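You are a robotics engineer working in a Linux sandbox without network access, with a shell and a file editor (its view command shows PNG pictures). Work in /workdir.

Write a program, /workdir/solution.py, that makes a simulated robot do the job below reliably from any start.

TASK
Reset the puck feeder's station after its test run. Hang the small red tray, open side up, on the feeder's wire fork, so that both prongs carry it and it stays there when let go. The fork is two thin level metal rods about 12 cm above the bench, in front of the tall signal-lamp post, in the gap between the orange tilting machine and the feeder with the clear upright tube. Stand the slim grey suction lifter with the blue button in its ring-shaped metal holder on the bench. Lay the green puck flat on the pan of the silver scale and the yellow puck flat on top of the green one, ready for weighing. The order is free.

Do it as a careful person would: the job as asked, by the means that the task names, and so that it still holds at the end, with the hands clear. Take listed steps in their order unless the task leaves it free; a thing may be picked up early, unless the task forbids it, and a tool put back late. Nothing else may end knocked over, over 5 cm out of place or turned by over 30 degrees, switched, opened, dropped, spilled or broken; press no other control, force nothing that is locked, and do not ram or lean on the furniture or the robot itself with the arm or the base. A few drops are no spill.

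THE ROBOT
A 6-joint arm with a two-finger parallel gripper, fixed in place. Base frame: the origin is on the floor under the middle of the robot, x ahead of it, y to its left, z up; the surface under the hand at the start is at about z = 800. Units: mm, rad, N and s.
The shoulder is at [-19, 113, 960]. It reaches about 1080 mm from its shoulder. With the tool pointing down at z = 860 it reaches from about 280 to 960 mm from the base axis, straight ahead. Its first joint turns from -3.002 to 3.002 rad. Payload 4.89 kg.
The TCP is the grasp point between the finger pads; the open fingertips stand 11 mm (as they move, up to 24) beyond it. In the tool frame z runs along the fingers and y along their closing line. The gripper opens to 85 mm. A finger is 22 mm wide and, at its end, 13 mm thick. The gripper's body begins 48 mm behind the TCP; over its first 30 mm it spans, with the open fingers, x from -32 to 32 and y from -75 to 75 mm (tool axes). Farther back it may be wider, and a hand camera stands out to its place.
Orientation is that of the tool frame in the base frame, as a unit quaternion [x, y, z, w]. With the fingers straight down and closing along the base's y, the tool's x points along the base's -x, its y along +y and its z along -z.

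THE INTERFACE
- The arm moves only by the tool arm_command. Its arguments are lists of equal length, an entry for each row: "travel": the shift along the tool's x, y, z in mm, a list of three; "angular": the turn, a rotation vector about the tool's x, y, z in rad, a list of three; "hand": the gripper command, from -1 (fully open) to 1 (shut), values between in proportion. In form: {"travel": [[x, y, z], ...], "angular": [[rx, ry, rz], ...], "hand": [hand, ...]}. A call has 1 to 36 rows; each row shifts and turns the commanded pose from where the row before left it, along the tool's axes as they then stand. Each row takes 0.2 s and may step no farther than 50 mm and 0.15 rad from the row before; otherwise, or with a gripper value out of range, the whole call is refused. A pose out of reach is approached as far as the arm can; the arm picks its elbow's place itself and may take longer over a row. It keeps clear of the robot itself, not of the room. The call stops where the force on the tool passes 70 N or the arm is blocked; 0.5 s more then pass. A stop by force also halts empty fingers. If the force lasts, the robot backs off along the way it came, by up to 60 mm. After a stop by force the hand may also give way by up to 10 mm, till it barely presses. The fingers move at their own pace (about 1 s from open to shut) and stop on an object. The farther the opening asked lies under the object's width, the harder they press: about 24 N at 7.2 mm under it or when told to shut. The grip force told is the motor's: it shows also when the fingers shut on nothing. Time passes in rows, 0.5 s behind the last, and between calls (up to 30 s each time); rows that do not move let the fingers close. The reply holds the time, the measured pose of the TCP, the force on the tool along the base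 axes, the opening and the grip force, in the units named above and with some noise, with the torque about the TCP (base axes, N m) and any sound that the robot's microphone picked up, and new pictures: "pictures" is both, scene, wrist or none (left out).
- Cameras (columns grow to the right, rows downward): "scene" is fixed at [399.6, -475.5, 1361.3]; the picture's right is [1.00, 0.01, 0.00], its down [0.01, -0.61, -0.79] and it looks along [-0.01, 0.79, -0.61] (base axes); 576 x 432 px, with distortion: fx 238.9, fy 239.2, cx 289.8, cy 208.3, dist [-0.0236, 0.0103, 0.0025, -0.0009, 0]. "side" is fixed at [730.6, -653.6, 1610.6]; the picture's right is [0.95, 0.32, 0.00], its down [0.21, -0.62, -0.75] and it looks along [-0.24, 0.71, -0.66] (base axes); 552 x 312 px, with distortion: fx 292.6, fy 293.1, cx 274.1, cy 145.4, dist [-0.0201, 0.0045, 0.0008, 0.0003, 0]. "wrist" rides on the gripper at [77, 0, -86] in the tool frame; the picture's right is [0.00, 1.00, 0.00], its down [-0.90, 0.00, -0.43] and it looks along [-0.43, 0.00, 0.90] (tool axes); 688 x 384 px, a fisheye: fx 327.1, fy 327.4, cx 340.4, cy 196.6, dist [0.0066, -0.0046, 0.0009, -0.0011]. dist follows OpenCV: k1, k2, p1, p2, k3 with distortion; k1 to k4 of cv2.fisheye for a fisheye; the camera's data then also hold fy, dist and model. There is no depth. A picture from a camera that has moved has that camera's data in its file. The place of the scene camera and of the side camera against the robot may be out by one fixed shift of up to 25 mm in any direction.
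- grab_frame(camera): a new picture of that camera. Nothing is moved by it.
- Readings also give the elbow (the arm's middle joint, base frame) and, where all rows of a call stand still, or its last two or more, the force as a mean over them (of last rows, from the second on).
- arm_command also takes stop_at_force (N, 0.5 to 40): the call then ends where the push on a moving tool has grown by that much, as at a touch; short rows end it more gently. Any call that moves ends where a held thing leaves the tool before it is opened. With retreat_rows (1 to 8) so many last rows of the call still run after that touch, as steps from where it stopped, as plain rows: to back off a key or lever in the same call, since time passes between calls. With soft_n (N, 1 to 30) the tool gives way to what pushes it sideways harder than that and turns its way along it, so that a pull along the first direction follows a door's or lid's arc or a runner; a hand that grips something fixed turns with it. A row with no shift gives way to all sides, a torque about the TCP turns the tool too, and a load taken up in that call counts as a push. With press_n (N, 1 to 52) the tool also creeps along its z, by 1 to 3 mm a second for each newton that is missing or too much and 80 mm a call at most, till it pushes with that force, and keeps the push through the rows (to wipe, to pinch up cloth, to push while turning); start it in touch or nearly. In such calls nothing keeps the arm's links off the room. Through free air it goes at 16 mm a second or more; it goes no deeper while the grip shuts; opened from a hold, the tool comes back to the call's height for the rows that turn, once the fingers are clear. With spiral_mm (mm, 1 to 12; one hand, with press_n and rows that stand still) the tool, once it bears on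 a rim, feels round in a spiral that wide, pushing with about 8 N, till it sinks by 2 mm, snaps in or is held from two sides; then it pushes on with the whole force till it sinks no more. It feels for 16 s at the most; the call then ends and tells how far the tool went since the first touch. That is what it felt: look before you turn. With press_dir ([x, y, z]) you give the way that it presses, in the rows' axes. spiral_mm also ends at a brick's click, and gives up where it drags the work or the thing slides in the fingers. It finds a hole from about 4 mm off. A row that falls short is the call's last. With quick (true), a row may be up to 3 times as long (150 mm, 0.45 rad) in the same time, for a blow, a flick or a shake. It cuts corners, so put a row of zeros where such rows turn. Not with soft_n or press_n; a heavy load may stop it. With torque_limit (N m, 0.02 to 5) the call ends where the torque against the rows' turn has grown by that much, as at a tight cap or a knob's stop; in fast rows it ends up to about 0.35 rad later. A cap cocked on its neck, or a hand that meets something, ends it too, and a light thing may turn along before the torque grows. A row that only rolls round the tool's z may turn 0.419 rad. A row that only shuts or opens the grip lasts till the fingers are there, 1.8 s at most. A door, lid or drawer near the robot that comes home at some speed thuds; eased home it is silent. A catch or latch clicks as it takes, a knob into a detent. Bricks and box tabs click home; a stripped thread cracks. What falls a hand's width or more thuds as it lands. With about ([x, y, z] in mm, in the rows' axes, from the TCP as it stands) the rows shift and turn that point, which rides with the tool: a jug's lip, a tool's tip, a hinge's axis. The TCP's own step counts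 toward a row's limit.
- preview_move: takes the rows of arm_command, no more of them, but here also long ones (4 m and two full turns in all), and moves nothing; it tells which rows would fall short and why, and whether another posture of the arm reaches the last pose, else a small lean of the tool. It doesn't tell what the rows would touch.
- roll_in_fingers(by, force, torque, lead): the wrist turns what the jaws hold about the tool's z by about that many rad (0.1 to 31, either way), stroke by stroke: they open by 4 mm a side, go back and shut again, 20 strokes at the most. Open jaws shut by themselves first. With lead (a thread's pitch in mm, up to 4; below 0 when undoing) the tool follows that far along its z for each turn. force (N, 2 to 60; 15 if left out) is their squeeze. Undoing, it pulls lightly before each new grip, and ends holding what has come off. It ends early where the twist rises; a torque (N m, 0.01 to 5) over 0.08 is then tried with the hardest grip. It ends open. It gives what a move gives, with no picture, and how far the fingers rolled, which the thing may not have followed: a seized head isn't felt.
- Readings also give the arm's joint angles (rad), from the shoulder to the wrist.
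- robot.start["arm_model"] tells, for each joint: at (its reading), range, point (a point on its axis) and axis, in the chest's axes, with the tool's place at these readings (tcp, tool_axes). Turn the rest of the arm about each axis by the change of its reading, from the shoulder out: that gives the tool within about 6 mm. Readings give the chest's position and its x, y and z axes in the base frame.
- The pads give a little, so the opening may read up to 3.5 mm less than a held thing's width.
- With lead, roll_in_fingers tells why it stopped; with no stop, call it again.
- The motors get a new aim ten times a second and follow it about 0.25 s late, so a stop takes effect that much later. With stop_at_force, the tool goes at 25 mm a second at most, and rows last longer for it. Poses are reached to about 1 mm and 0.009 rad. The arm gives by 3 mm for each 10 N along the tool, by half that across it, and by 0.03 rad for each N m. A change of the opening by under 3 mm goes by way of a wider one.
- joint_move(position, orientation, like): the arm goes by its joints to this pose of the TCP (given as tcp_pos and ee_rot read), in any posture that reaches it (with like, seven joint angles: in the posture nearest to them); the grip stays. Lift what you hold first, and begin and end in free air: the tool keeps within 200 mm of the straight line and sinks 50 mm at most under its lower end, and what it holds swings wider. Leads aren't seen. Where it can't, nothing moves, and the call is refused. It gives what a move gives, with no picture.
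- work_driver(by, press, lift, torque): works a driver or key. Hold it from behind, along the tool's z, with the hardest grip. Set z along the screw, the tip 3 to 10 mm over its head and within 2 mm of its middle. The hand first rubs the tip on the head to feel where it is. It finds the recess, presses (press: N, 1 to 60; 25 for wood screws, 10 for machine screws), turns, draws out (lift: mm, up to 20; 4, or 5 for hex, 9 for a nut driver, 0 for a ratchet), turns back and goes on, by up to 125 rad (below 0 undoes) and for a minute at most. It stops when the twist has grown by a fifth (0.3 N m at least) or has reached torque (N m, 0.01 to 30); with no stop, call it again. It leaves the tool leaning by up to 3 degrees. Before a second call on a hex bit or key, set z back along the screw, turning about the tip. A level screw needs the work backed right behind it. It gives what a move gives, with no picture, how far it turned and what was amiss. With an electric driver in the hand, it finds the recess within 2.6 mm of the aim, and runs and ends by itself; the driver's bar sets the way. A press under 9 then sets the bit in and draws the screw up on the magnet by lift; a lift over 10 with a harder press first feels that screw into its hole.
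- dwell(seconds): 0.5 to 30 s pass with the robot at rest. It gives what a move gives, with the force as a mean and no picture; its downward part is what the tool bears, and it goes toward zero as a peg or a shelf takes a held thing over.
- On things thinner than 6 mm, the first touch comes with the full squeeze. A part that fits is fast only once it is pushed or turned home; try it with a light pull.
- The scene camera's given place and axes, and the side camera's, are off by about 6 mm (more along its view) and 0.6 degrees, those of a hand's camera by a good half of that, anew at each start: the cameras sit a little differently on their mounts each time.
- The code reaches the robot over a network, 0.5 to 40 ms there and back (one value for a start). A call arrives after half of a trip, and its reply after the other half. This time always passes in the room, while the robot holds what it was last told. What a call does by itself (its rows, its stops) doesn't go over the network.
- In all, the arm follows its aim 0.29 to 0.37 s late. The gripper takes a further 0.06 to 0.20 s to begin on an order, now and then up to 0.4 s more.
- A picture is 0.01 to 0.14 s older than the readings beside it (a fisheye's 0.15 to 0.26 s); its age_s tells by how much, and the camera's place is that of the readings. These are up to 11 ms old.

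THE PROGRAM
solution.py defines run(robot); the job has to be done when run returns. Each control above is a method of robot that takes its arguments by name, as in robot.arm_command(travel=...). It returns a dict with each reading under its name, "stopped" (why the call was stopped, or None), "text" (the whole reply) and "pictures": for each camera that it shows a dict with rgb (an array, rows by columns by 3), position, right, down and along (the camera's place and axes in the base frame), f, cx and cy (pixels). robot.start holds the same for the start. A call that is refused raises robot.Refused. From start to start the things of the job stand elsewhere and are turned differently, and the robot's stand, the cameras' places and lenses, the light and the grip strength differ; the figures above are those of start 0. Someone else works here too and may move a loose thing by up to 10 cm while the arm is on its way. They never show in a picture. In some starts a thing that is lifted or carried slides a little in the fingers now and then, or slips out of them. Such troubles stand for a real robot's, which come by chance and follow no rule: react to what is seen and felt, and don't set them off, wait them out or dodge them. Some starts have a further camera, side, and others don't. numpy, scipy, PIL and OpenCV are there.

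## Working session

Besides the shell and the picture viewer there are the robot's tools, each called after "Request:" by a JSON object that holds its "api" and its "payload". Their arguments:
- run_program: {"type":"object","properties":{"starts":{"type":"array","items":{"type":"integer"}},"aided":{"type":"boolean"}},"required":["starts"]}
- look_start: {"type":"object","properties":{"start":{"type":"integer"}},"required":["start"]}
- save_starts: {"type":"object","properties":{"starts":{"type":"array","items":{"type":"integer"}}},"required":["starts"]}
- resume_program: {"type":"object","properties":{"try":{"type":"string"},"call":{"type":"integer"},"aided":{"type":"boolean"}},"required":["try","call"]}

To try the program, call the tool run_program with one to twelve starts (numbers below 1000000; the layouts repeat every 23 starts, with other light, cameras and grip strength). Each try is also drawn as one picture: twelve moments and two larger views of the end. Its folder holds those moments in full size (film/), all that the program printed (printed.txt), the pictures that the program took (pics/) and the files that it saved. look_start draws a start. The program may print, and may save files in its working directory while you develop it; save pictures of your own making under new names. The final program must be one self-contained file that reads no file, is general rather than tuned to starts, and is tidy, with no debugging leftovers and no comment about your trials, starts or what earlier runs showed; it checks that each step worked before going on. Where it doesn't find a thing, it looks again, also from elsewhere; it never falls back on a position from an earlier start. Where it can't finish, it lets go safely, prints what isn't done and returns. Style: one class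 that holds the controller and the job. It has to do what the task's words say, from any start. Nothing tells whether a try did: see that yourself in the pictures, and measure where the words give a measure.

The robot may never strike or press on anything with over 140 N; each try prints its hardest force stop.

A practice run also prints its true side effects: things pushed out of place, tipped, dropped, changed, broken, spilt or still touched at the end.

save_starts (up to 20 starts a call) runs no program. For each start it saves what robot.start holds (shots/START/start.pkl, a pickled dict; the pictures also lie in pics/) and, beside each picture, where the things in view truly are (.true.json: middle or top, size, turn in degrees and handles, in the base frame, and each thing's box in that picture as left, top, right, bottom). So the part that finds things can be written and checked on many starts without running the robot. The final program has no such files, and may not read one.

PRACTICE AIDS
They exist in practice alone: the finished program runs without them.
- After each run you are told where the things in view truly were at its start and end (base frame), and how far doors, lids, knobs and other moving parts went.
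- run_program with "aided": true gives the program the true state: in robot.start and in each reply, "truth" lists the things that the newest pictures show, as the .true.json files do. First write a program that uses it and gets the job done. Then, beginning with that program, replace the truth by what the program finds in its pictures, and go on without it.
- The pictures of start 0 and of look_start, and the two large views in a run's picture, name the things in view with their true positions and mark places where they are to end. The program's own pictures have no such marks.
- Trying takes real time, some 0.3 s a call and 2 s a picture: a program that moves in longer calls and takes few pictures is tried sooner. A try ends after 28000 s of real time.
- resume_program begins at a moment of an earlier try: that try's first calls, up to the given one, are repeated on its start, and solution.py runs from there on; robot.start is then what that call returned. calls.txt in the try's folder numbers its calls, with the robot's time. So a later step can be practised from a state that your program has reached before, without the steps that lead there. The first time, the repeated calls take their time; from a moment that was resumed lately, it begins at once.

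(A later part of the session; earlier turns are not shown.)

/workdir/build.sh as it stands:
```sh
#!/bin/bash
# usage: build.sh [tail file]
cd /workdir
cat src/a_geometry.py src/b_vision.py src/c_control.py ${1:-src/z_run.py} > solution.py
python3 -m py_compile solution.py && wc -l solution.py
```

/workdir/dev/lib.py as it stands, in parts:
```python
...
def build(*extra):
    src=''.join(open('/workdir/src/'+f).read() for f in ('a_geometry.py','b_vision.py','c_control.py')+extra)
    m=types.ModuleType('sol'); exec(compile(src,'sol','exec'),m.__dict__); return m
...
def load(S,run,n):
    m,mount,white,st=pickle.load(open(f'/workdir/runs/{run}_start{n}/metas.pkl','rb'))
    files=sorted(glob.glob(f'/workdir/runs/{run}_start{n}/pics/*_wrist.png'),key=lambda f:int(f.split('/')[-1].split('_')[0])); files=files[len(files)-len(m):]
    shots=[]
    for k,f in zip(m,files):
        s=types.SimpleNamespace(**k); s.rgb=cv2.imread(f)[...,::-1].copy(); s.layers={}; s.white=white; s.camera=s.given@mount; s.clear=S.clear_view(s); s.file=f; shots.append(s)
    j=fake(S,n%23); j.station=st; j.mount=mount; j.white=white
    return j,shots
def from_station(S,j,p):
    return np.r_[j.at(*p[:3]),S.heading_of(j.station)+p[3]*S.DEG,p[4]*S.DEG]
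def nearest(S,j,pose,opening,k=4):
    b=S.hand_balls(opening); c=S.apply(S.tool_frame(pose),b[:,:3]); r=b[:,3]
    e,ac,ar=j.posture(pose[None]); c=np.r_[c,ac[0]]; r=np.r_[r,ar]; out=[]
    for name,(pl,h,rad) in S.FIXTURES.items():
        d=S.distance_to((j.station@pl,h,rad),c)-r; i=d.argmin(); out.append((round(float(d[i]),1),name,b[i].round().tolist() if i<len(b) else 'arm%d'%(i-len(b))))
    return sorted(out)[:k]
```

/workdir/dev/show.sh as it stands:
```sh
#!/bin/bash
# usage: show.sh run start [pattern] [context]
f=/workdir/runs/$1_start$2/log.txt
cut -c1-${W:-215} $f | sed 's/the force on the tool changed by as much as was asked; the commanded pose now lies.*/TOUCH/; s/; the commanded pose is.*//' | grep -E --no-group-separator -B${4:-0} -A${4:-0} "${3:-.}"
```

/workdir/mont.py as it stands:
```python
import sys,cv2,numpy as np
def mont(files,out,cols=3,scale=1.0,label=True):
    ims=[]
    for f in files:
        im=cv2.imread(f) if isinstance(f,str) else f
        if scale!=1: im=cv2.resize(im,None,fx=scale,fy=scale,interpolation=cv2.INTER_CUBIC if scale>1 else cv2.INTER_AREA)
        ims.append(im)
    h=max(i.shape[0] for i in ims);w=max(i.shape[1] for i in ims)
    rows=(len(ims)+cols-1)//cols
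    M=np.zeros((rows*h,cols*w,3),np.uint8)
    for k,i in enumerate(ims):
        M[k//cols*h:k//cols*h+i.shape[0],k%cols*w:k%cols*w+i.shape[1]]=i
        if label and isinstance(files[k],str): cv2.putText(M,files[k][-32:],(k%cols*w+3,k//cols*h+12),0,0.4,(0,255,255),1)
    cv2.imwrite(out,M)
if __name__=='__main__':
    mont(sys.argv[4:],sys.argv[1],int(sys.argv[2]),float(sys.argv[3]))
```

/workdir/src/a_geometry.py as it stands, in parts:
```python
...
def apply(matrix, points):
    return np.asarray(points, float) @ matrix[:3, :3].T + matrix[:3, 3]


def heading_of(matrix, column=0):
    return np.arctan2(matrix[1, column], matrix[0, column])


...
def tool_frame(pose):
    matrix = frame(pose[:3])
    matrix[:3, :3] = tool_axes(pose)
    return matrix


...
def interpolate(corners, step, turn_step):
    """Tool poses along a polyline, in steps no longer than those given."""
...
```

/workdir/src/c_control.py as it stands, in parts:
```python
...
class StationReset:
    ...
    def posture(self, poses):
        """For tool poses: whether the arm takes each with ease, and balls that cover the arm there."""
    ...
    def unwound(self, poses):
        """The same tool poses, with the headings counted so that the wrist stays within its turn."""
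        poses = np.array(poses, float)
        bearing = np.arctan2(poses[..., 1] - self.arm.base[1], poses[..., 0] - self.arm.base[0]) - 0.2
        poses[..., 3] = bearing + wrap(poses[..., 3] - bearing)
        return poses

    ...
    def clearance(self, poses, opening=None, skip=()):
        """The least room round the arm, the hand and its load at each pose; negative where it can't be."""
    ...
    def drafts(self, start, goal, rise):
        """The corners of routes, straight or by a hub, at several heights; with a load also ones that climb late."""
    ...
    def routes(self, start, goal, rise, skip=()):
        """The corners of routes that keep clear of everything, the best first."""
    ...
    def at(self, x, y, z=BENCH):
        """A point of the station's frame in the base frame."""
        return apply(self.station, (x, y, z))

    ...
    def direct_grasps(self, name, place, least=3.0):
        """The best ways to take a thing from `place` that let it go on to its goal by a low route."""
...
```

```bash
cd /workdir && ./build.sh && W=200 dev/show.sh 028 17 | grep -v preview | head -90
```

```text
1483 solution.py
  44   40.0 note lifter pics 0 - 10 shares [0.66, 0.7] at [390.2 662.3 864.5] slant 0.0 ERR [ 0.2 -0.7  0.5] true tilt 0
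  44   40.0 note yellow puck pics 0 - 10 shares [0.84, 0.84] at [334.2 854.5 810. ] slant 0.0 ERR [ 0.2 -1.5  0. ] true tilt 0
  44   40.0 note green puck pics 0 - 10 shares [0.85, 0.84] at [447.9 726.7 810. ] slant 0.0 ERR [-0.1 -1.3 -0. ] true tilt 0
  44   40.0 note tray pics 0 - 10 shares [0.93] at [236.8 711.  817.5] slant 0.0 ERR [ 1.8 -1.   0.5] true tilt 0 yawerr 0.8
  44   40.0 note scale pics 0 - 10 shares [] at [267.1 221.5 809. ] slant 0.0 ERR [ 0.1  0.5 -0. ] true tilt 0
  44   40.0 note block tray pics 0 - 10 shares [0.95] at [447.7 373.2 812.5] slant 0.0 ERR [0.7 0.2 4.5] true tilt 0
  52   51.4 fork [  4.9 859.6 925. ] [ 0.9 -0.4 -0. ] mount [ 1.2 -0.2  3.9]
  52   51.4 PICK tray True
  52   51.4 no room
  52   51.4 PICK tray False
  57   62.0 note tray pics 13 - 13 shares [0.86] at [236.1 712.4 817.5] slant 0.0 ERR [1.1 0.4 0.5] true tilt 0 yawerr -0.4
  64   71.9 picked [  33.9 -211.   873.7 -135.1   20. ] w 2.9 F [-0.6, 0.1, -0.4] 24.1 bias [-0.5 -1.2  0. ] [-0.1 -0.2  0.2] share 0.82
  68   83.2 grip tray pic 15 shares 1 [1.0] 1.0
  68   83.2      moved [-1.1  0.3  0.9] [0.5 0.3 0.2] at [359.9 592.1 856.3] slant 0.3 ERR [-0.1  1.1 -0.7] true tilt 0 yawerr 0.4 | before:  [-1.1 -0.3  0.2] true tilt 0 yawerr 0.8
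  71   88.2 lower True dz -0.7 [  55.8 -499.1  838.5    5.    20.6] F [-0.4, -0.6, 0.3]
  73   92.2 released [  35.1 -501.3  894.6    5.    20.6]
  73   92.2 PICK tray True
  78   98.8 note tray pics 16 - 16 shares [0.99] at [357.1 591.4 816.8] slant 0.6 ERR [-0.9  1.4 -0.2] true tilt 0 yawerr -0.1
  84  107.9 picked [ 109.  -499.5  871.    94.7   37.3] w 2.6 F [0.3, -0.1, -1.0] 23.6 bias [ 1.8 -0.5 -2. ] [-0.1 -2.1 -0.1] share 0.98
  92  120.6 TROUBLE the tray slipped out of the fingers [  52.  -113.6  984.    92.    36.6] ['bring', 'dropping', 'set_opening', 'read']
 102  130.2 note tray pics 19 - 20 shares [0.2, 0.36, 0.22, 0.39, 0.06, 0.1, 0.19, 0.35, 0.21, 0.52] at [ 69.5 668.7 862.7] slant 102.4 ERR [ -6.5  14.7 -10.3] true tilt 63 yawerr 49.8
 102  130.2 PICK tray True
 102  130.2 no room
 102  130.2 PICK tray False
 107  139.1 note tray pics 21 - 21 shares [0.37, 0.49, 0.33, 0.12] NOT FOUND
 116  151.7 note tray pics 22 - 23 shares [] NOT FOUND
 145  181.5 note lifter pics 24 - 30 shares [0.64, 0.69] at [390.3 662.1 864.5] slant 0.0 ERR [ 0.3 -0.9  0.5] true tilt 0
 145  181.5 note yellow puck pics 24 - 30 shares [0.81, 0.82] at [334.4 854.7 810. ] slant 0.0 ERR [ 0.4 -1.3  0. ] true tilt 0
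 145  181.5 note green puck pics 24 - 30 shares [0.84, 0.83] at [448.2 727.  810. ] slant 0.0 ERR [ 0.2 -1.  -0. ] true tilt 0
 145  181.5 note tray pics 24 - 30 shares [0.15, 0.35, 0.2, 0.39, 0.23, 0.21, 0.15, 0.28, 0.22, 0.37, 0.13, 0.25, 0.23, 0.49, 0.22, 0.31] NOT FOUND
 145  181.5 note scale pics 24 - 30 shares [] at [267.3 221.8 809. ] slant 0.0 ERR [ 0.3  0.8 -0. ] true tilt 0
 145  181.5 note block tray pics 24 - 30 shares [0.96] at [447.7 373.2 812.5] slant 0.0 ERR [0.7 0.2 4.5] true tilt 0
 178  215.2 note lifter pics 31 - 38 shares [0.6, 0.62] at [389.6 662.6 864.5] slant 0.0 ERR [-0.4 -0.4  0.5] true tilt 0
 178  215.2 note yellow puck pics 31 - 38 shares [0.93] at [333.9 855.  810. ] slant 0.0 ERR [-0.1 -1.   0. ] true tilt 0
 178  215.2 note green puck pics 31 - 38 shares [0.72, 0.75, 0.38, 0.75, 0.27, 0.75, 0.32, 0.71, 0.3, 0.69, 0.29, 0.74, 0.3, 0.75, 0.31, 0.68, 0.29, 0.66] at [447.8 727.4 810. ] slant 0.0 ERR [-0.2 -0
 178  215.2 note tray pics 31 - 38 shares [0.23, 0.45, 0.18, 0.3, 0.12, 0.16, 0.14, 0.24, 0.19, 0.25, 0.11, 0.17, 0.22, 0.31, 0.21, 0.41] NOT FOUND
 178  215.2 note scale pics 31 - 38 shares [] NOT FOUND
 178  215.2 note block tray pics 31 - 38 shares [1.0] at [447.8 373.4 812.5] slant 0.0 ERR [0.8 0.4 4.5] true tilt 0
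 178  215.2 TROUBLE the tray was not found [  47.2 -549.4 1115.5    0.2  -16.9] ['bring', 'pick', 'pick', 'locate']
 208  253.5 note lifter pics 39 - 45 shares [0.63, 0.68] at [390.1 662.1 864.5] slant 0.0 ERR [ 0.1 -0.9  0.5] true tilt 0
 208  253.5 note yellow puck pics 39 - 45 shares [0.77, 0.8, 0.59, 0.79, 0.52, 0.78, 0.24, 0.25, 0.23, 0.22, 0.24, 0.24, 0.33, 0.39, 0.33, 0.38, 0.31, 0.39] at [334.3 854.7 810. ] slant 0.0 ERR [ 0.3 
 208  253.5 note green puck pics 39 - 45 shares [0.84, 0.84] at [447.9 726.8 810. ] slant 0.0 ERR [-0.1 -1.2 -0. ] true tilt 0
 208  253.5 note tray pics 39 - 45 shares [0.15, 0.4, 0.2, 0.4, 0.23, 0.26, 0.17, 0.36, 0.21, 0.39, 0.18, 0.22, 0.16, 0.2, 0.23, 0.44, 0.2, 0.27] NOT FOUND
 208  253.5 note scale pics 39 - 45 shares [] at [267.4 221.8 809. ] slant 0.0 ERR [ 0.4  0.8 -0. ] true tilt 0
 208  253.5 note block tray pics 39 - 45 shares [0.94] at [447.7 372.9 812.5] slant 0.0 ERR [ 0.7 -0.1  4.5] true tilt 0
 241  288.0 note lifter pics 46 - 53 shares [0.59, 0.64] at [389.7 662.6 864.5] slant 0.0 ERR [-0.3 -0.4  0.5] true tilt 0
 241  288.0 note yellow puck pics 46 - 53 shares [0.93] at [334.1 854.9 810. ] slant 0.0 ERR [ 0.1 -1.1  0. ] true tilt 0
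 241  288.0 note green puck pics 46 - 53 shares [0.73, 0.74, 0.4, 0.73, 0.28, 0.74, 0.28, 0.67, 0.29, 0.66, 0.29, 0.73, 0.29, 0.73, 0.29, 0.65, 0.29, 0.66] at [448.1 727.4 810. ] slant 0.0 ERR [ 0.1 -
 241  288.0 note tray pics 46 - 53 shares [0.22, 0.41, 0.18, 0.34, 0.17, 0.37, 0.14, 0.23, 0.16, 0.29, 0.12, 0.13, 0.19, 0.31, 0.2, 0.42] NOT FOUND
 241  288.0 note scale pics 46 - 53 shares [] NOT FOUND
 241  288.0 note block tray pics 46 - 53 shares [1.0] at [447.8 373.3 812.5] slant 0.0 ERR [0.8 0.3 4.5] true tilt 0
 241  288.0 TROUBLE the tray was not found [  49.1 -548.9 1114.2   -0.2  -17. ] ['locate']
 251  303.6 note scale pics 54 - 55 shares [] at [265.8 221.  809. ] slant 0.0 ERR [-1.2 -0.   0. ] true tilt 0
 251  303.6 PICK green puck True
 252  307.5 TROUBLE no clear way for the arm [-263.7 -641.8 1020.1  -65.4   -5. ] ['bring', 'pick', 'pick', 'travel']
 262  320.2 note green puck pics 56 - 57 shares [0.84, 0.83] at [447.9 727.7 810. ] slant 0.0 ERR [-0.1 -0.3 -0. ] true tilt 0
 291  350.6 note lifter pics 58 - 64 shares [0.64, 0.69] at [390.2 662.3 864.5] slant 0.0 ERR [ 0.2 -0.7  0.5] true tilt 0
 291  350.6 note yellow puck pics 58 - 64 shares [0.79, 0.79, 0.59, 0.8, 0.51, 0.77, 0.19, 0.24, 0.24, 0.23, 0.24, 0.25, 0.32, 0.37, 0.32, 0.37, 0.31, 0.38] at [334.3 854.7 810. ] slant 0.0 ERR [ 0.3 
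 291  350.6 note green puck pics 58 - 64 shares [0.84, 0.83] at [448.1 726.9 810. ] slant 0.0 ERR [ 0.1 -1.1 -0. ] true tilt 0
 291  350.6 note tray pics 58 - 64 shares [0.21, 0.4, 0.2, 0.43, 0.23, 0.23, 0.17, 0.35, 0.23, 0.4, 0.18, 0.2, 0.24, 0.44, 0.22, 0.28] NOT FOUND
 291  350.6 note scale pics 58 - 64 shares [] at [267.4 221.8 809. ] slant 0.0 ERR [ 0.4  0.8 -0. ] true tilt 0
 291  350.6 note block tray pics 58 - 64 shares [0.96] at [447.8 373.2 812.5] slant 0.0 ERR [0.8 0.2 4.5] true tilt 0
 324  384.7 note lifter pics 65 - 72 shares [0.61, 0.64] at [389.8 662.8 864.5] slant 0.0 ERR [-0.2 -0.2  0.5] true tilt 0
 324  384.7 note yellow puck pics 65 - 72 shares [0.93] at [334. 855. 810.] slant 0.0 ERR [ 0. -1.  0.] true tilt 0
 324  384.7 note green puck pics 65 - 72 shares [0.73, 0.73, 0.43, 0.74, 0.29, 0.76, 0.29, 0.66, 0.28, 0.67, 0.29, 0.66, 0.28, 0.74, 0.31, 0.7, 0.32, 0.68] at [447.9 727.7 810. ] slant 0.0 ERR [-0.1 -
 324  384.7 note tray pics 65 - 72 shares [0.22, 0.41, 0.17, 0.32, 0.16, 0.4, 0.15, 0.21, 0.17, 0.25, 0.11, 0.14, 0.24, 0.34, 0.19, 0.43] NOT FOUND
 324  384.7 note scale pics 65 - 72 shares [] NOT FOUND
 324  384.7 note block tray pics 65 - 72 shares [1.0] at [447.6 373.1 812.5] slant 0.0 ERR [0.6 0.1 4.5] true tilt 0
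 324  384.7 TROUBLE the tray was not found [  48.3 -550.9 1114.7   -0.1  -17.2] ['locate']
 334  399.7 note scale pics 73 - 74 shares [] at [265.7 220.8 809. ] slant 0.0 ERR [-1.3 -0.2  0. ] true tilt 0
 334  399.7 PICK green puck True
 335  403.6 TROUBLE no clear way for the arm [-262.5 -640.1 1020.   -65.1   -5.4] ['bring', 'pick', 'pick', 'travel']
 345  416.1 note green puck pics 75 - 76 shares [0.85, 0.85] at [448.1 727.5 810. ] slant 0.0 ERR [ 0.1 -0.5 -0. ] true tilt 0
 374  446.6 note lifter pics 77 - 83 shares [0.64, 0.68] at [390.3 662.2 864.5] slant 0.0 ERR [ 0.3 -0.8  0.5] true tilt 0
 374  446.6 note yellow puck pics 77 - 83 shares [0.79, 0.8, 0.6, 0.8, 0.52, 0.77, 0.23, 0.22, 0.22, 0.23, 0.35, 0.37, 0.33, 0.37, 0.32, 0.38, 0.31, 0.39] at [334.4 854.6 810. ] slant 0.0 ERR [ 0.4 -1
 374  446.6 note green puck pics 77 - 83 shares [0.83, 0.83] at [448.2 727.  810. ] slant 0.0 ERR [ 0.2 -1.  -0. ] true tilt 0
 374  446.6 note tray pics 77 - 83 shares [0.19, 0.4, 0.19, 0.39, 0.21, 0.26, 0.18, 0.33, 0.19, 0.41, 0.17, 0.21, 0.23, 0.43, 0.19, 0.3] NOT FOUND
 374  446.6 note scale pics 77 - 83 shares [] at [267.4 221.8 809. ] slant 0.0 ERR [ 0.4  0.8 -0. ] true tilt 0
 374  446.6 note block tray pics 77 - 83 shares [0.97] at [447.9 373.3 812.5] slant 0.0 ERR [0.9 0.3 4.5] true tilt 0
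 407  481.0 note lifter pics 84 - 91 shares [0.61, 0.63] at [389.6 662.7 864.5] slant 0.0 ERR [-0.4 -0.3  0.5] true tilt 0
 407  481.0 note yellow puck pics 84 - 91 shares [0.93] at [333.9 854.9 810. ] slant 0.0 ERR [-0.1 -1.1  0. ] true tilt 0
 407  481.0 note green puck pics 84 - 91 shares [0.75, 0.76, 0.45, 0.76, 0.29, 0.74, 0.3, 0.66, 0.32, 0.67, 0.32, 0.72, 0.25, 0.73, 0.31, 0.67, 0.3, 0.68] at [448.  727.6 810. ] slant 0.0 ERR [-0.  -0
 407  481.0 note tray pics 84 - 91 shares [0.22, 0.43, 0.18, 0.3, 0.12, 0.15, 0.13, 0.22, 0.16, 0.43, 0.1, 0.14, 0.15, 0.31, 0.2, 0.38] NOT FOUND
 407  481.0 note scale pics 84 - 91 shares [] NOT FOUND
 407  481.0 note block tray pics 84 - 91 shares [1.0] at [447.9 373.3 812.5] slant 0.0 ERR [0.9 0.3 4.5] true tilt 0
 407  481.0 TROUBLE the tray was not found [  49.  -551.3 1114.3   -0.2  -17.3] ['locate']
 417  495.9 note scale pics 92 - 93 shares [] at [266.  221.1 809. ] slant 0.0 ERR [-1.   0.1  0. ] true tilt 0
 417  495.9 PICK green puck True
 418  500.0 TROUBLE no clear way for the arm [-262.7 -641.4 1019.7  -65.2   -5. ] ['bring', 'pick', 'pick', 'travel']
 428  512.5 note green puck pics 94 - 95 shares [0.85, 0.85] at [448.  727.7 810. ] slant 0.0 ERR [ 0.  -0.3 -0. ] true tilt 0
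```

```bash
cd /workdir && W=260 dev/show.sh 028 17 | sed -n '1,400p' | grep -n "preview" | head -30; cat > dev/e30.py <<'EOF'
import sys,time; sys.path.insert(0,'dev')
from lib import *
S=build(); D=S.DEG
np.set_printoptions(suppress=True,linewidth=200,precision=1)
j,shots=load(S,'028',17)
s=shots[55]; j.things=dict(s.things); print(j.things.keys())
j.pose=from_station(S,j,[-263.7,-641.8,1020.1,-65.4,-5.]); j.tool=S.tool_frame(j.pose); j.opening=76; j.fork=j.at(0,0,925)
def st(p): return np.r_[S.apply(np.linalg.inv(j.station),p[:3]),(p[3]-S.heading_of(j.station))/D,p[4]/D]
print('clear',j.clearance([j.pose]),nearest(S,j,j.pose,76))
ways=j.direct_grasps('green puck',j.things['green puck'])
for w in ways:
    print([st(p) for p in w])
    print([[st(p) for p in r] for r in list(j.routes(j.pose,w[0],400))[:2]])
EOF
python3 dev/e30.py
```

```text
dict_keys(['lifter', 'yellow puck', 'green puck', 'scale', 'block tray'])
clear [40.] [(212.1, 'cradle motor', [84.0, 0.0, -100.0, 21.0]), (221.4, 'cradle gearbox', [84.0, 0.0, -100.0, 21.0]), (252.6, 'cradle neck', [84.0, 0.0, -100.0, 21.0]), (272.0, 'cradle', [84.0, 0.0, -100.0, 21.0])]
[array([ 220.2, -461.7,  882.9,   90. ,   40. ]), array([ 220.2, -437.9,  854.6,   90. ,   40. ]), array([ 220.3, -413.5,  825.5,   90. ,   40. ])]
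[]
```

```bash
cd /workdir && cat >> dev/e30.py <<'EOF'
g=ways[0][0]
print('goal clear',j.clearance([g]),nearest(S,j,g,76))
best=[]
for r in j.drafts(j.pose,g,400):
    cs=[j.clearance(S.interpolate(np.array(leg),15,0.08)).min() for leg in zip(r,r[1:])]
    best.append((min(cs),cs,r))
best.sort(key=lambda b:-b[0])
for b in best[:6]: print(np.round(b[1],1),[st(p) for p in b[2]])
r=best[0][2]
for leg in zip(r,r[1:]):
    P=S.interpolate(np.array(leg),15,0.08); c=j.clearance(P); print(np.round(c)); i=c.argmin(); print(st(P[i]),nearest(S,j,P[i],76))
EOF
python3 dev/e30.py
```

```text
dict_keys(['lifter', 'yellow puck', 'green puck', 'scale', 'block tray'])
clear [40.] [(212.1, 'cradle motor', [84.0, 0.0, -100.0, 21.0]), (221.4, 'cradle gearbox', [84.0, 0.0, -100.0, 21.0]), (252.6, 'cradle neck', [84.0, 0.0, -100.0, 21.0]), (272.0, 'cradle', [84.0, 0.0, -100.0, 21.0])]
[array([ 220.2, -461.7,  882.9,   90. ,   40. ]), array([ 220.2, -437.9,  854.6,   90. ,   40. ]), array([ 220.3, -413.5,  825.5,   90. ,   40. ])]
[]
goal clear [5.3] [(5.3, 'pocket table', [0.0, -62.0, -95.0, 9.0]), (23.8, 'pocket table foot', [0.0, -70.0, -42.0, 8.0]), (25.4, 'pocket table load', [0.0, -62.0, -95.0, 9.0]), (47.7, 'pendant', 'arm0')]
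[0.4] [array([-263.7, -641.8, 1020.1,  -65.4,   -5. ]), array([ 220.2, -461.7,  882.9,   90. ,   40. ])]
[40.  -1.4] [array([-263.7, -641.8, 1020.1,  -65.4,   -5. ]), array([ -90. , -560. , 1020.1,   12.3,   17.5]), array([ 220.2, -461.7,  882.9,   90. ,   40. ])]
[40.  -2.1] [array([-263.7, -641.8, 1020.1,  -65.4,   -5. ]), array([ -90. , -560. , 1045.1,   12.3,   17.5]), array([ 220.2, -461.7,  882.9,   90. ,   40. ])]
[40.  -3.2] [array([-263.7, -641.8, 1020.1,  -65.4,   -5. ]), array([ -90. , -560. , 1080.1,   12.3,   17.5]), array([ 220.2, -461.7,  882.9,   90. ,   40. ])]
[40.  -3.6] [array([-263.7, -641.8, 1020.1,  -65.4,   -5. ]), array([  50. , -560. , 1020.1,   12.3,   17.5]), array([ 220.2, -461.7,  882.9,   90. ,   40. ])]
[40.  -4.7] [array([-263.7, -641.8, 1020.1,  -65.4,   -5. ]), array([ -90. , -560. , 1140.1,   12.3,   17.5]), array([ 220.2, -461.7,  882.9,   90. ,   40. ])]
[40. 40. 40. 40. 40. 40. 40. 40. 40. 40. 40. 40. 40. 40. 40. 40. 40. 40. 40. 40. 40. 40. 40. 40. 40. 40. 40. 40. 40. 40. 39. 32. 27. 25. 11.  0.  5.]
[ 206.8 -466.7  886.7   85.7   38.8] [(0.4, 'pocket table', [0.0, -62.0, -95.0, 9.0]), (25.9, 'pocket table load', [0.0, -62.0, -95.0, 9.0]), (39.4, 'pocket table foot', [0.0, -70.0, -42.0, 8.0]), (56.0, 'pendant', 'arm0')]
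```

```bash
cd /workdir && W=230 dev/show.sh 028 21 | grep -v preview | grep -v "note \(lifter\|yellow\|green\|scale\|block\)" | head -60
```

```text
  44   41.5 note tray pics 0 - 10 shares [0.98] at [668.5 240.5 817.5] slant 0.0 ERR [ 0.5 -0.5  0.5] true tilt 0 yawerr 0.1
  52   53.1 fork [611.2 704.7 925. ] [ 0.2 -0.3 -0. ] mount [ 4.3 -1.6 -7.3]
  52   53.1 PICK tray True
  57   59.4 note tray pics 13 - 13 shares [0.96] at [668.1 240.9 817.5] slant 0.0 ERR [ 0.1 -0.1  0.5] true tilt 0 yawerr -0.1
  67   72.1 picked [  12.9 -529.2  871.1   22.9   38.2] w 2.7 F [-0.7, -0.4, -0.5] 33.4 bias [-0.4  0.1  0.7] [-0.1 -0.1  0.1] share 0.96
  75   83.7 TROUBLE the tray slipped out of the fingers [  54.8 -134.4  983.5   94.1   38.3] ['bring', 'dropping', 'set_opening', 'read']
  85   93.5 note tray pics 16 - 17 shares [0.25, 0.29, 0.15, 0.17, 0.13, 0.18, 0.27, 0.53] at [572.8 473.1 845.9] slant 83.0 ERR [-33.2   4.1 -16.1] true tilt 90 yawerr 88.5
  85   93.5 PICK tray True
  85   93.5 no room
  85   93.5 PICK tray False
  90  104.2 note tray pics 18 - 18 shares [0.31, 0.36, 0.21, 0.25] NOT FOUND
  99  114.2 note tray pics 19 - 20 shares [0.24, 0.42, 0.13, 0.15, 0.11, 0.32, 0.28, 0.51, 0.22, 0.37] at [606.  468.1 862.2] slant 89.7 ERR [ 0.  -0.9  0.2] true tilt 90 yawerr -89.1
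 104  122.1 note tray pics 21 - 21 shares [0.82] at [607.  469.4 862.2] slant 89.7 ERR [1.  0.4 0.2] true tilt 90 yawerr 89.9
 111  132.1 BAD GRIP w 9.3 0.75 [0. 0. 0.]
 113  135.2 TROUBLE the fingers missed the tray [  61.4 -318.9  876.1  -82.4  -68.7] ['bring', 'pick', 'pick']
 123  147.9 note tray pics 22 - 23 shares [0.18, 0.2, 0.08, 0.3, 0.41, 0.62, 0.19, 0.32] at [607.1 473.2 861.9] slant 90.1 ERR [-0.9 -0.8 -0.1] true tilt 90 yawerr -89.4
 123  147.9 PICK tray True
 123  147.9 no room
 123  147.9 PICK tray False
 128  155.3 note tray pics 24 - 24 shares [0.87] at [608.8 472.8 861.9] slant 90.1 ERR [ 0.8 -1.2 -0.1] true tilt 90 yawerr 87.3
 136  166.0 BAD GRIP w 9.1 0.75 [0. 0. 0.]
 138  169.3 TROUBLE the fingers missed the tray [  51.3 -323.7  876.8  -90.7  -69.8] ['bring', 'pick', 'pick']
 148  182.4 note tray pics 25 - 26 shares [0.29, 0.36, 0.15, 0.17, 0.1, 0.18, 0.22, 0.26, 0.14, 0.14, 0.06, 0.09, 0.07, 0.08, 0.56, 0.86, 0.3, 0.58] at [610.5 480.  861. ] slant 88.5 ERR [ 0.5 -1.  -0. ] true tilt 88 yawerr 84.1
 157  192.7 PICK green puck True
 170  210.3 picked [  74.4 -320.   861.8  -29.7  -10. ] w 54.1 F [0.4, -0.4, -1.0] 37.5 bias [0.  0.7 0.3] [-0.   0.6  0. ] share 1.00
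 179  222.2 TROUBLE the green puck slipped out of the fingers [-265.6 -611.3  870.4  -29.7  -10. ] ['bring', 'dropping', 'set_opening', 'read']
 198  240.2 PICK green puck True
 214  258.1 picked [-266.3 -604.5  879.7  -30.3   -0.1] w 54.2 F [0.4, 0.6, -1.1] 37.8 bias [ 0.4  1.  -0.2] [-0.2  0.1  0. ] share 1.00
 218  260.1 grip green puck pic 38 shares 1 [1.0] 1.0
 218  260.1      moved [0.1 0.2 0.7] [ 0.2 -2.7 -0. ] at [344.3  94.6 855. ] slant 2.7 ERR [ 0.3 -0.4 -1. ] true tilt 0 | before:  [-0.2 -0.2 -0.3] true tilt 0
 228  269.8 lower True dz 0.5 [-267.  -609.9  842.5  -30.1   -3.2] F [-0.8, -0.2, -0.3]
 230  274.1 released [-263.9 -611.4  902.4  -30.1   -3.2]
 239  281.8 PICK yellow puck True
 252  299.5 picked [ 217.  -485.5  860.7   29.8   19.9] w 54.0 F [0.3, 0.4, -0.6] 36.6 bias [-0.1 -0.2  0.1] [ 0.1  0.  -0. ] share 1.00
 260  312.0 TROUBLE the yellow puck slipped out of the fingers [-266.9 -607.4  884.    75.    20.3] ['bring', 'dropping', 'set_opening', 'read']
 261  312.9    ! arm_command [344.1, 95.2, 887.1] F [-0.9, -0.6, -0.6] w 0.0 stopped in row 2: the held thing left the tool
 279  329.6 PICK yellow puck True
 291  344.8 picked [-245.6 -605.2  898.4   90.    -0. ] w 54.0 F [-0.6, -0.4, -0.5] 37.5 bias [ 0.  -0.3  0.4] [-0.  -0.8  0. ] share 1.00
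 295  346.8 grip yellow puck pic 50 shares 1 [1.0] 1.0
 295  346.8      moved [ 0.   0.2 -0.3] [ 0.2  0.1 -0. ] at [342.3 141.1 876.6] slant 0.2 ERR [-0.7 -0.9 -0.4] true tilt 0 | before:  [-0.5 -0.8 -0.7] true tilt 0
 302  355.2 lower True dz 0.3 [-267.7 -610.2  861.1   90.1   -0. ] F [0.6, 0.7, 0.3]
 304  359.6 released [-268.  -610.   920.9   90.     0. ]
 313  367.4 PICK tray True
 313  367.4 no room
 313  367.4 PICK tray False
 318  375.4 note tray pics 53 - 53 shares [0.96] at [610.9 480.4 861. ] slant 88.5 ERR [ 0.9 -0.6 -0. ] true tilt 88 yawerr 82.8
 321  381.0    ! arm_command [665.6, 452.6, 860.3] F [0.2, -0.7, -0.4] w 30.1 the forearm leant on something, up to 64 N | hardest press of base, trunk or arm so far: 64 N
 322  382.6    ! arm_command [667.0, 453.5, 872.2] F [-0.8, -0.2, 0.0] w 30.1 the forearm leant on something, up to 80 N | hardest press of base, trunk or arm so far: 79 N | stops so far: 1 | stopped in row 1: the arm was blocked 
 322  382.6 TROUBLE a move was cut short (stopped in row 1: the arm was blocked (forearm on something outside)
 323  385.7    ! arm_command [660.3, 397.8, 894.0] F [0.0, 0.5, -0.1] w 30.1 hardest press of base, trunk or arm so far: 79 N | stops so far: 1
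 324  387.4    ! arm_command [660.4, 397.7, 894.0] F [0.0, 0.3, 0.4] w 85.5 hardest press of base, trunk or arm so far: 79 N | stops so far: 1
 326  390.5    ! arm_command [614.4, 510.9, 1070.8] F [1.0, -0.2, 0.4] w 85.5 hardest press of base, trunk or arm so far: 79 N | stops so far: 1
 327  391.5    ! dwell [614.6, 510.8, 1070.8] F [0.0, 0.4, -0.5] w 85.5 hardest press of base, trunk or arm so far: 79 N | stops so far: 1
 330  395.2    ! arm_command [580.6, 490.2, 1068.3] F [-0.4, -1.0, 0.4] w 85.5 hardest press of base, trunk or arm so far: 79 N | stops so far: 1
 331  396.2    ! dwell [580.6, 490.5, 1068.7] F [0.3, -0.3, 0.3] w 85.5 hardest press of base, trunk or arm so far: 79 N | stops so far: 1
 332  396.2 note tray pics 54 - 55 shares [0.18, 0.2, 0.06, 0.17, 0.07, 0.29, 0.43, 0.65, 0.21, 0.34] at [610.2 479.9 860.8] slant 88.4 ERR [ 0.2 -1.1 -0.2] true tilt 88 yawerr 84.2
 332  396.2 PICK tray True
 332  396.2 no room
 332  396.2 PICK tray False
 333  398.3    ! arm_command [580.6, 490.5, 1068.7] F [-0.7, 0.9, -0.5] w 30.0 hardest press of base, trunk or arm so far: 79 N | stops so far: 1
```

```bash
cd /workdir && cat > dev/e31.py <<'EOF'
import sys,time; sys.path.insert(0,'dev')
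from lib import *
S=build(); D=S.DEG
np.set_printoptions(suppress=True,linewidth=200,precision=1)
j,shots=load(S,'028',21)
s=shots[53]; j.things=dict(s.things)
def st(p): return np.r_[S.apply(np.linalg.inv(j.station),p[:3]),(p[3]-S.heading_of(j.station))/D,p[4]/D]
T=s.tool; h=S.heading_of(T,1)-np.pi/2; f=T[0,2]*np.cos(h)+T[1,2]*np.sin(h); pose=np.r_[T[:3,3],h,np.arctan2(f,-T[2,2])]
print(pose,st(pose))
for p in (pose,np.r_[665.6,452.6,860.3,pose[3:]]):
    p=j.unwound(p)
    e,c,r=j.posture(p[None]); print(e); print(np.c_[S.apply(np.linalg.inv(j.station),c[0]),c[0][:,2]-r-800]); print(j.clearance([p],30,('tray',)))
print({k:S.apply(np.linalg.inv(j.station),v[:3,3]) for k,v in j.things.items()})
print(j.arm)
EOF
python3 dev/e31.py; grep -n "321\|322" runs/028_start21/calls.txt | head -5; ls runs/028_start21 runs/028_start21/film
```

```text
[655.1 385.8 878.5  -1.7  -1.2] [  44.2 -318.9  878.5  -95.5  -68.6]
[ True]
[[  22.5 -543.2  966.8  125.8]
 [ -19.7 -545.1  951.3  110.3]
 [ -62.  -547.1  935.9   94.9]
 [-104.2 -549.1  920.4   79.4]
 [ -71.3 -547.6  932.4   91.4]
 [ -68.8 -601.5  932.4   91.4]
 [ -66.3 -655.5  932.4   91.4]
 [ -63.7 -709.4  932.4   91.4]
 [ -65.4 -674.5  932.4   87.4]
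 [ -87.3 -675.5  970.1  125.1]
 [-109.2 -676.5 1007.7  162.7]
 [-131.1 -677.6 1045.4  200.4]
 [-153.  -678.6 1083.   238. ]
 [-174.9 -679.6 1120.7  275.7]
 [-196.8 -680.6 1158.3  313.3]
 [-218.7 -681.7 1195.9  350.9]
 [-240.6 -682.7 1233.6  388.6]
 [-262.5 -683.7 1271.2  426.2]]
[21.6]
[ True]
[[  33.  -476.4  948.6  107.6]
 [  -4.4 -482.3  924.3   83.3]
 [ -41.9 -488.2  900.1   59.1]
 [ -79.3 -494.1  875.8   34.8]
 [ -50.2 -489.5  894.7   53.7]
 [ -41.8 -542.9  894.7   53.7]
 [ -33.3 -596.2  894.7   53.7]
 [ -24.9 -649.6  894.7   53.7]
 [ -30.4 -615.   894.7   49.7]
 [ -52.4 -618.5  932.1   87.1]
 [ -74.5 -622.   969.5  124.5]
 [ -96.6 -625.4 1006.9  161.9]
 [-118.7 -628.9 1044.2  199.2]
 [-140.8 -632.4 1081.6  236.6]
 [-162.9 -635.9 1119.   274. ]
 [-184.9 -639.4 1156.4  311.4]
 [-207.  -642.9 1193.8  348.8]
 [-229.1 -646.4 1231.2  386.2]]
[24.7]
{'lifter': array([ 177.7, -325.6,  800. ]), 'yellow puck': array([-267.3, -610. ,  838. ]), 'green puck': array([-268.1, -610. ,  818. ]), 'tray': array([   1.1, -207.4,  860.3]), 'scale': array([-267.7, -628.3,  800. ]), 'block tray': array([ -30.5, -648.8,  800. ])}
namespace(base=array([ 60. ,   0.1, 959.8]), limits=array([[-1.9,  3. ],
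       [-1.7,  2. ],
       [ 0. ,  2.9],
       [-1.2,  4.8],
       [-3.1,  3.1]]), offsets=array([138.,   7., 134.]), upper=np.float64(425.00807403731767), fore=np.float64(392.08610396374365), link=np.float64(100.01489924835498), hand=np.float64(241.9703541339662))
268:268 321.2 s arm_command
269:269 322.2 s dwell
270:270 322.2 s grab_frame
321:321 381.0 s arm_command
322:322 382.6 s arm_command
runs/028_start21:
calls.txt
film
film.png
log.txt
metas.pkl
pics
printed.txt
solution.py

runs/028_start21/film:
00_0s.png
01_24s.png
02_68s.png
03_89s.png
04_116s.png
05_148s.png
06_210s.png
07_259s.png
08_310s.png
09_386s.png
10_533s.png
11_613s.png
```

```bash
cd /workdir && W=230 dev/show.sh 026 8 | grep -v preview | grep -v "note \(lifter\|yellow\|green\|scale\|block\)" | tail -42; cat runs/026_start8/printed.txt | tail -20
```

```text
 142  159.8 note tray pics 30 - 30 shares [0.71, 0.71, 0.29, 0.28, 0.19] at [660.3 350.9 839.3] slant 0.0 ERR [-14.7   7.9  -5.7] true tilt 90 yawerr 0.4
 143  161.6    ! arm_command [711.5, 392.7, 915.8] F [-0.1, 0.0, 2.1] w 30.2 stopped in row 2: TOUCH
 144  162.5 TROUBLE something is in the way of the tray [  55.6 -165.8  930.   154.4   19.7] ['bring', 'pick', 'pick']
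 154  172.6 note tray pics 31 - 32 shares [0.36, 0.39, 0.17, 0.38, 0.13, 0.2, 0.27, 0.32, 0.12, 0.18, 0.05, 0.03] NOT FOUND
 183  204.3 note tray pics 33 - 39 shares [0.21, 0.21, 0.14, 0.53, 0.12, 0.32, 0.3, 0.29] at [667.  361.6 807.1] slant 63.4 ERR [ -8.   18.6 -37.9] true tilt 90 yawerr -5.9
 183  204.3 PICK tray True
 183  204.3 no room
 183  204.3 PICK tray False
 188  214.4 note tray pics 40 - 40 shares [0.32, 0.25, 0.4, 0.32, 0.32] NOT FOUND
 197  221.5 note tray pics 41 - 42 shares [0.33, 0.46, 0.1, 0.37, 0.12, 0.17, 0.26, 0.32] NOT FOUND
 226  252.9 note tray pics 43 - 49 shares [0.2, 0.21, 0.12, 0.52, 0.13, 0.59, 0.31, 0.3] at [674.2 345.1 843.8] slant 84.5 ERR [-0.8  2.1 -1.2] true tilt 90 yawerr 9.9
 231  261.3 note tray pics 50 - 50 shares [0.76, 0.28, 0.1, 0.09] at [678.7 341.6 843.8] slant 84.5 ERR [ 3.7 -1.4 -1.2] true tilt 90 yawerr 14.5
 238  271.4 BAD GRIP w 0.0 0.75 [0. 0. 0.]
 240  274.0 TROUBLE the fingers missed the tray [  53.3 -197.4  991.2  -11.6  -20.2] ['bring', 'pick', 'pick']
 250  285.7 note tray pics 51 - 52 shares [0.16, 0.14, 0.15, 0.19, 0.1, 0.3, 0.06, 0.21] NOT FOUND
 279  316.3 note tray pics 53 - 59 shares [0.22, 0.41, 0.12, 0.54, 0.25, 0.3, 0.19, 0.29] at [666.9 362.7 804.1] slant 62.5 ERR [ -8.1  19.7 -40.9] true tilt 90 yawerr -6.0
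 279  316.3 PICK tray True
 279  316.3 no room
 279  316.3 PICK tray False
 284  326.3 note tray pics 60 - 60 shares [0.3, 0.5, 0.41, 0.31, 0.32] NOT FOUND
 293  333.5 note tray pics 61 - 62 shares [0.35, 0.48, 0.13, 0.4, 0.11, 0.21, 0.25, 0.33] NOT FOUND
 322  365.1 note tray pics 63 - 69 shares [0.2, 0.22, 0.14, 0.93] at [676.5 344.3 841.8] slant 87.7 ERR [ 1.5  1.3 -3.2] true tilt 90 yawerr 0.0
 327  374.7 note tray pics 70 - 70 shares [0.83] at [672.4 344.7 841.8] slant 87.7 ERR [-2.6  1.7 -3.2] true tilt 90 yawerr 1.3
 328  376.8    ! arm_command [708.7, 392.9, 914.7] F [0.6, 0.1, 1.0] w 30.8 stopped in row 2: TOUCH
 329  377.7 TROUBLE something is in the way of the tray [  51.2 -163.3  939.9  155.3   10.2] ['bring', 'pick', 'pick']
 339  388.1 note tray pics 71 - 72 shares [0.2, 0.63, 0.12, 0.23, 0.18, 0.59, 0.26, 0.32, 0.08, 0.09, 0.09, 0.08] at [666.2 350.9 835.9] slant 46.0 ERR [-8.8  7.9 -9.1] true tilt 90 yawerr -6.9
 339  388.1 PICK tray True
 339  388.1 no room
 339  388.1 PICK tray False
 344  393.7 note tray pics 73 - 73 shares [0.35, 0.51, 0.26, 0.25, 0.3] at [658.6 352.6 841.3] slant 0.0 ERR [-16.4   9.6  -3.7] true tilt 90 yawerr -0.1
 349  396.9 note tray pics 74 - 74 shares [0.62, 0.62, 0.26, 0.18] at [660.8 350.7 841.3] slant 0.0 ERR [-14.2   7.7  -3.7] true tilt 90 yawerr 0.3
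 350  398.9    ! arm_command [709.5, 392.3, 915.7] F [0.4, 0.3, 0.9] w 30.0 stopped in row 2: TOUCH
 351  399.8 TROUBLE something is in the way of the tray [  56.6 -166.2  932.2  154.3   19.8] ['bring', 'pick', 'pick']
 361  409.9 note tray pics 75 - 76 shares [0.36, 0.38, 0.18, 0.35, 0.15, 0.25, 0.28, 0.31, 0.1, 0.15, 0.06, 0.08] NOT FOUND
 390  441.6 note tray pics 77 - 83 shares [0.22, 0.22, 0.14, 0.52, 0.11, 0.29, 0.29, 0.29] at [666.3 361.9 803.6] slant 62.6 ERR [ -8.7  17.9 -41.4] true tilt 90 yawerr -5.2
 390  441.6 PICK tray True
 390  441.6 no room
 390  441.6 PICK tray False
 395  451.6 note tray pics 84 - 84 shares [0.29, 0.13, 0.5, 0.33] at [647.5 356.6 813.1] slant 0.0 ERR [-27.5  12.6 -31.9] true tilt 90 yawerr 0.3
 398  453.8 TROUBLE the arm fell short of its aim [  57.6 -170.   909.   154.1   29.6] ['bring', 'pick', 'pick', 'travel', 'follow', 'send']
 399  454.6    ! arm_command [719.4, 386.4, 905.0] F [0.5, 0.2, 5.4] w 24.6 stopped in row 1: TOUCH
 399  454.6 END cpu 24 pics 85
drop at 0.3 [  52.1 -139.9  983.    93.9   38.1]
   lies at [  14.6 -212.1  845. ] tilt 90 yaw -25.97047309221804
trouble: the tray slipped out of the fingers
trouble: something is in the way of the tray
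trouble: something is in the way of the tray
trouble: the fingers missed the tray
trouble: something is in the way of the tray
trouble: something is in the way of the tray
trouble: the arm fell short of its aim
done False
```

```bash
cd /workdir && cat dev/e23.py
```

```text
# Monte Carlo: one thing displaced / dropped; usage: e23.py name mode count seed
import sys,time,io,contextlib; sys.path.insert(0,'dev')
from e12 import *
def free(j,name,P):
    (l,w,h),r=S.SIZES[name]; pts=S.apply(P,S.outline((l,w),r,np.linspace(1,h,4)))
    pts=np.r_[pts,S.apply(P,[(0,0,h/2)])]
    loc=S.apply(np.linalg.inv(j.station),pts)
    return loc[:,0].min()>S.BENCH_EDGE-10 and min(S.distance_to(o,pts).min() for o in j.obstacles((name,)))>1
def case(name,mode,seed):
    rng=np.random.default_rng(seed); n=int(rng.integers(23)); j=setup(n); P0=j.things[name]
    if name=='yellow puck': j.things['green puck']=S.frame(j.goal('green puck'))
    if name!='lifter' and rng.random()<0.8: j.things['lifter']=S.frame(j.goal('lifter'))
    for _ in range(1000):
        a=rng.uniform(0,2*np.pi); d=rng.uniform(40,100); c=P0[:3,3].copy(); yaw=S.heading_of(P0)+rng.uniform(-.5,.5)
        if mode!='move':
            t=rng.random(); c=c*(1-t)+j.goal(name)*t; c[2]=800; d=rng.uniform(0,60 if name!='lifter' else 160); yaw=rng.uniform(0,6.28)
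        P=S.frame(c+(d*np.cos(a),d*np.sin(a),0),(0,0,yaw))
        if mode=='lie': P=P@S.frame((0,0,15.5),(0,np.pi/2,0))@S.frame((0,0,-66))
        if free(j,name,P): break
    j.things[name]=P; return j,n,P
if __name__=='__main__':
  name,mode,count,seed=sys.argv[1],sys.argv[2],int(sys.argv[3]),int(sys.argv[4]); bad=0; re=0
  for k in range(seed,seed+count):
    j,n,P=case(name,mode,k); t=time.time(); err=''
    try: j.bring(name)
    except RuntimeError as e: err=str(e)
    m=S.apply(np.linalg.inv(j.station),S.middle_of(name,P)); hd=(S.heading_of(P,2 if mode=='lie' else 0)-S.heading_of(j.station))/D
    re+=any('-no' in l for l in j.log); ok=j.is_done(name); bad+=not ok
    if not ok or len(sys.argv)>5: print(k,'L',n,m.round(),'hd %d'%((hd+180)%360-180),ok,err,' '.join(j.log),'%.0fs'%(time.time()-t),flush=True)
  print(name,mode,'failed',bad,'restaged',re,'of',count)
```

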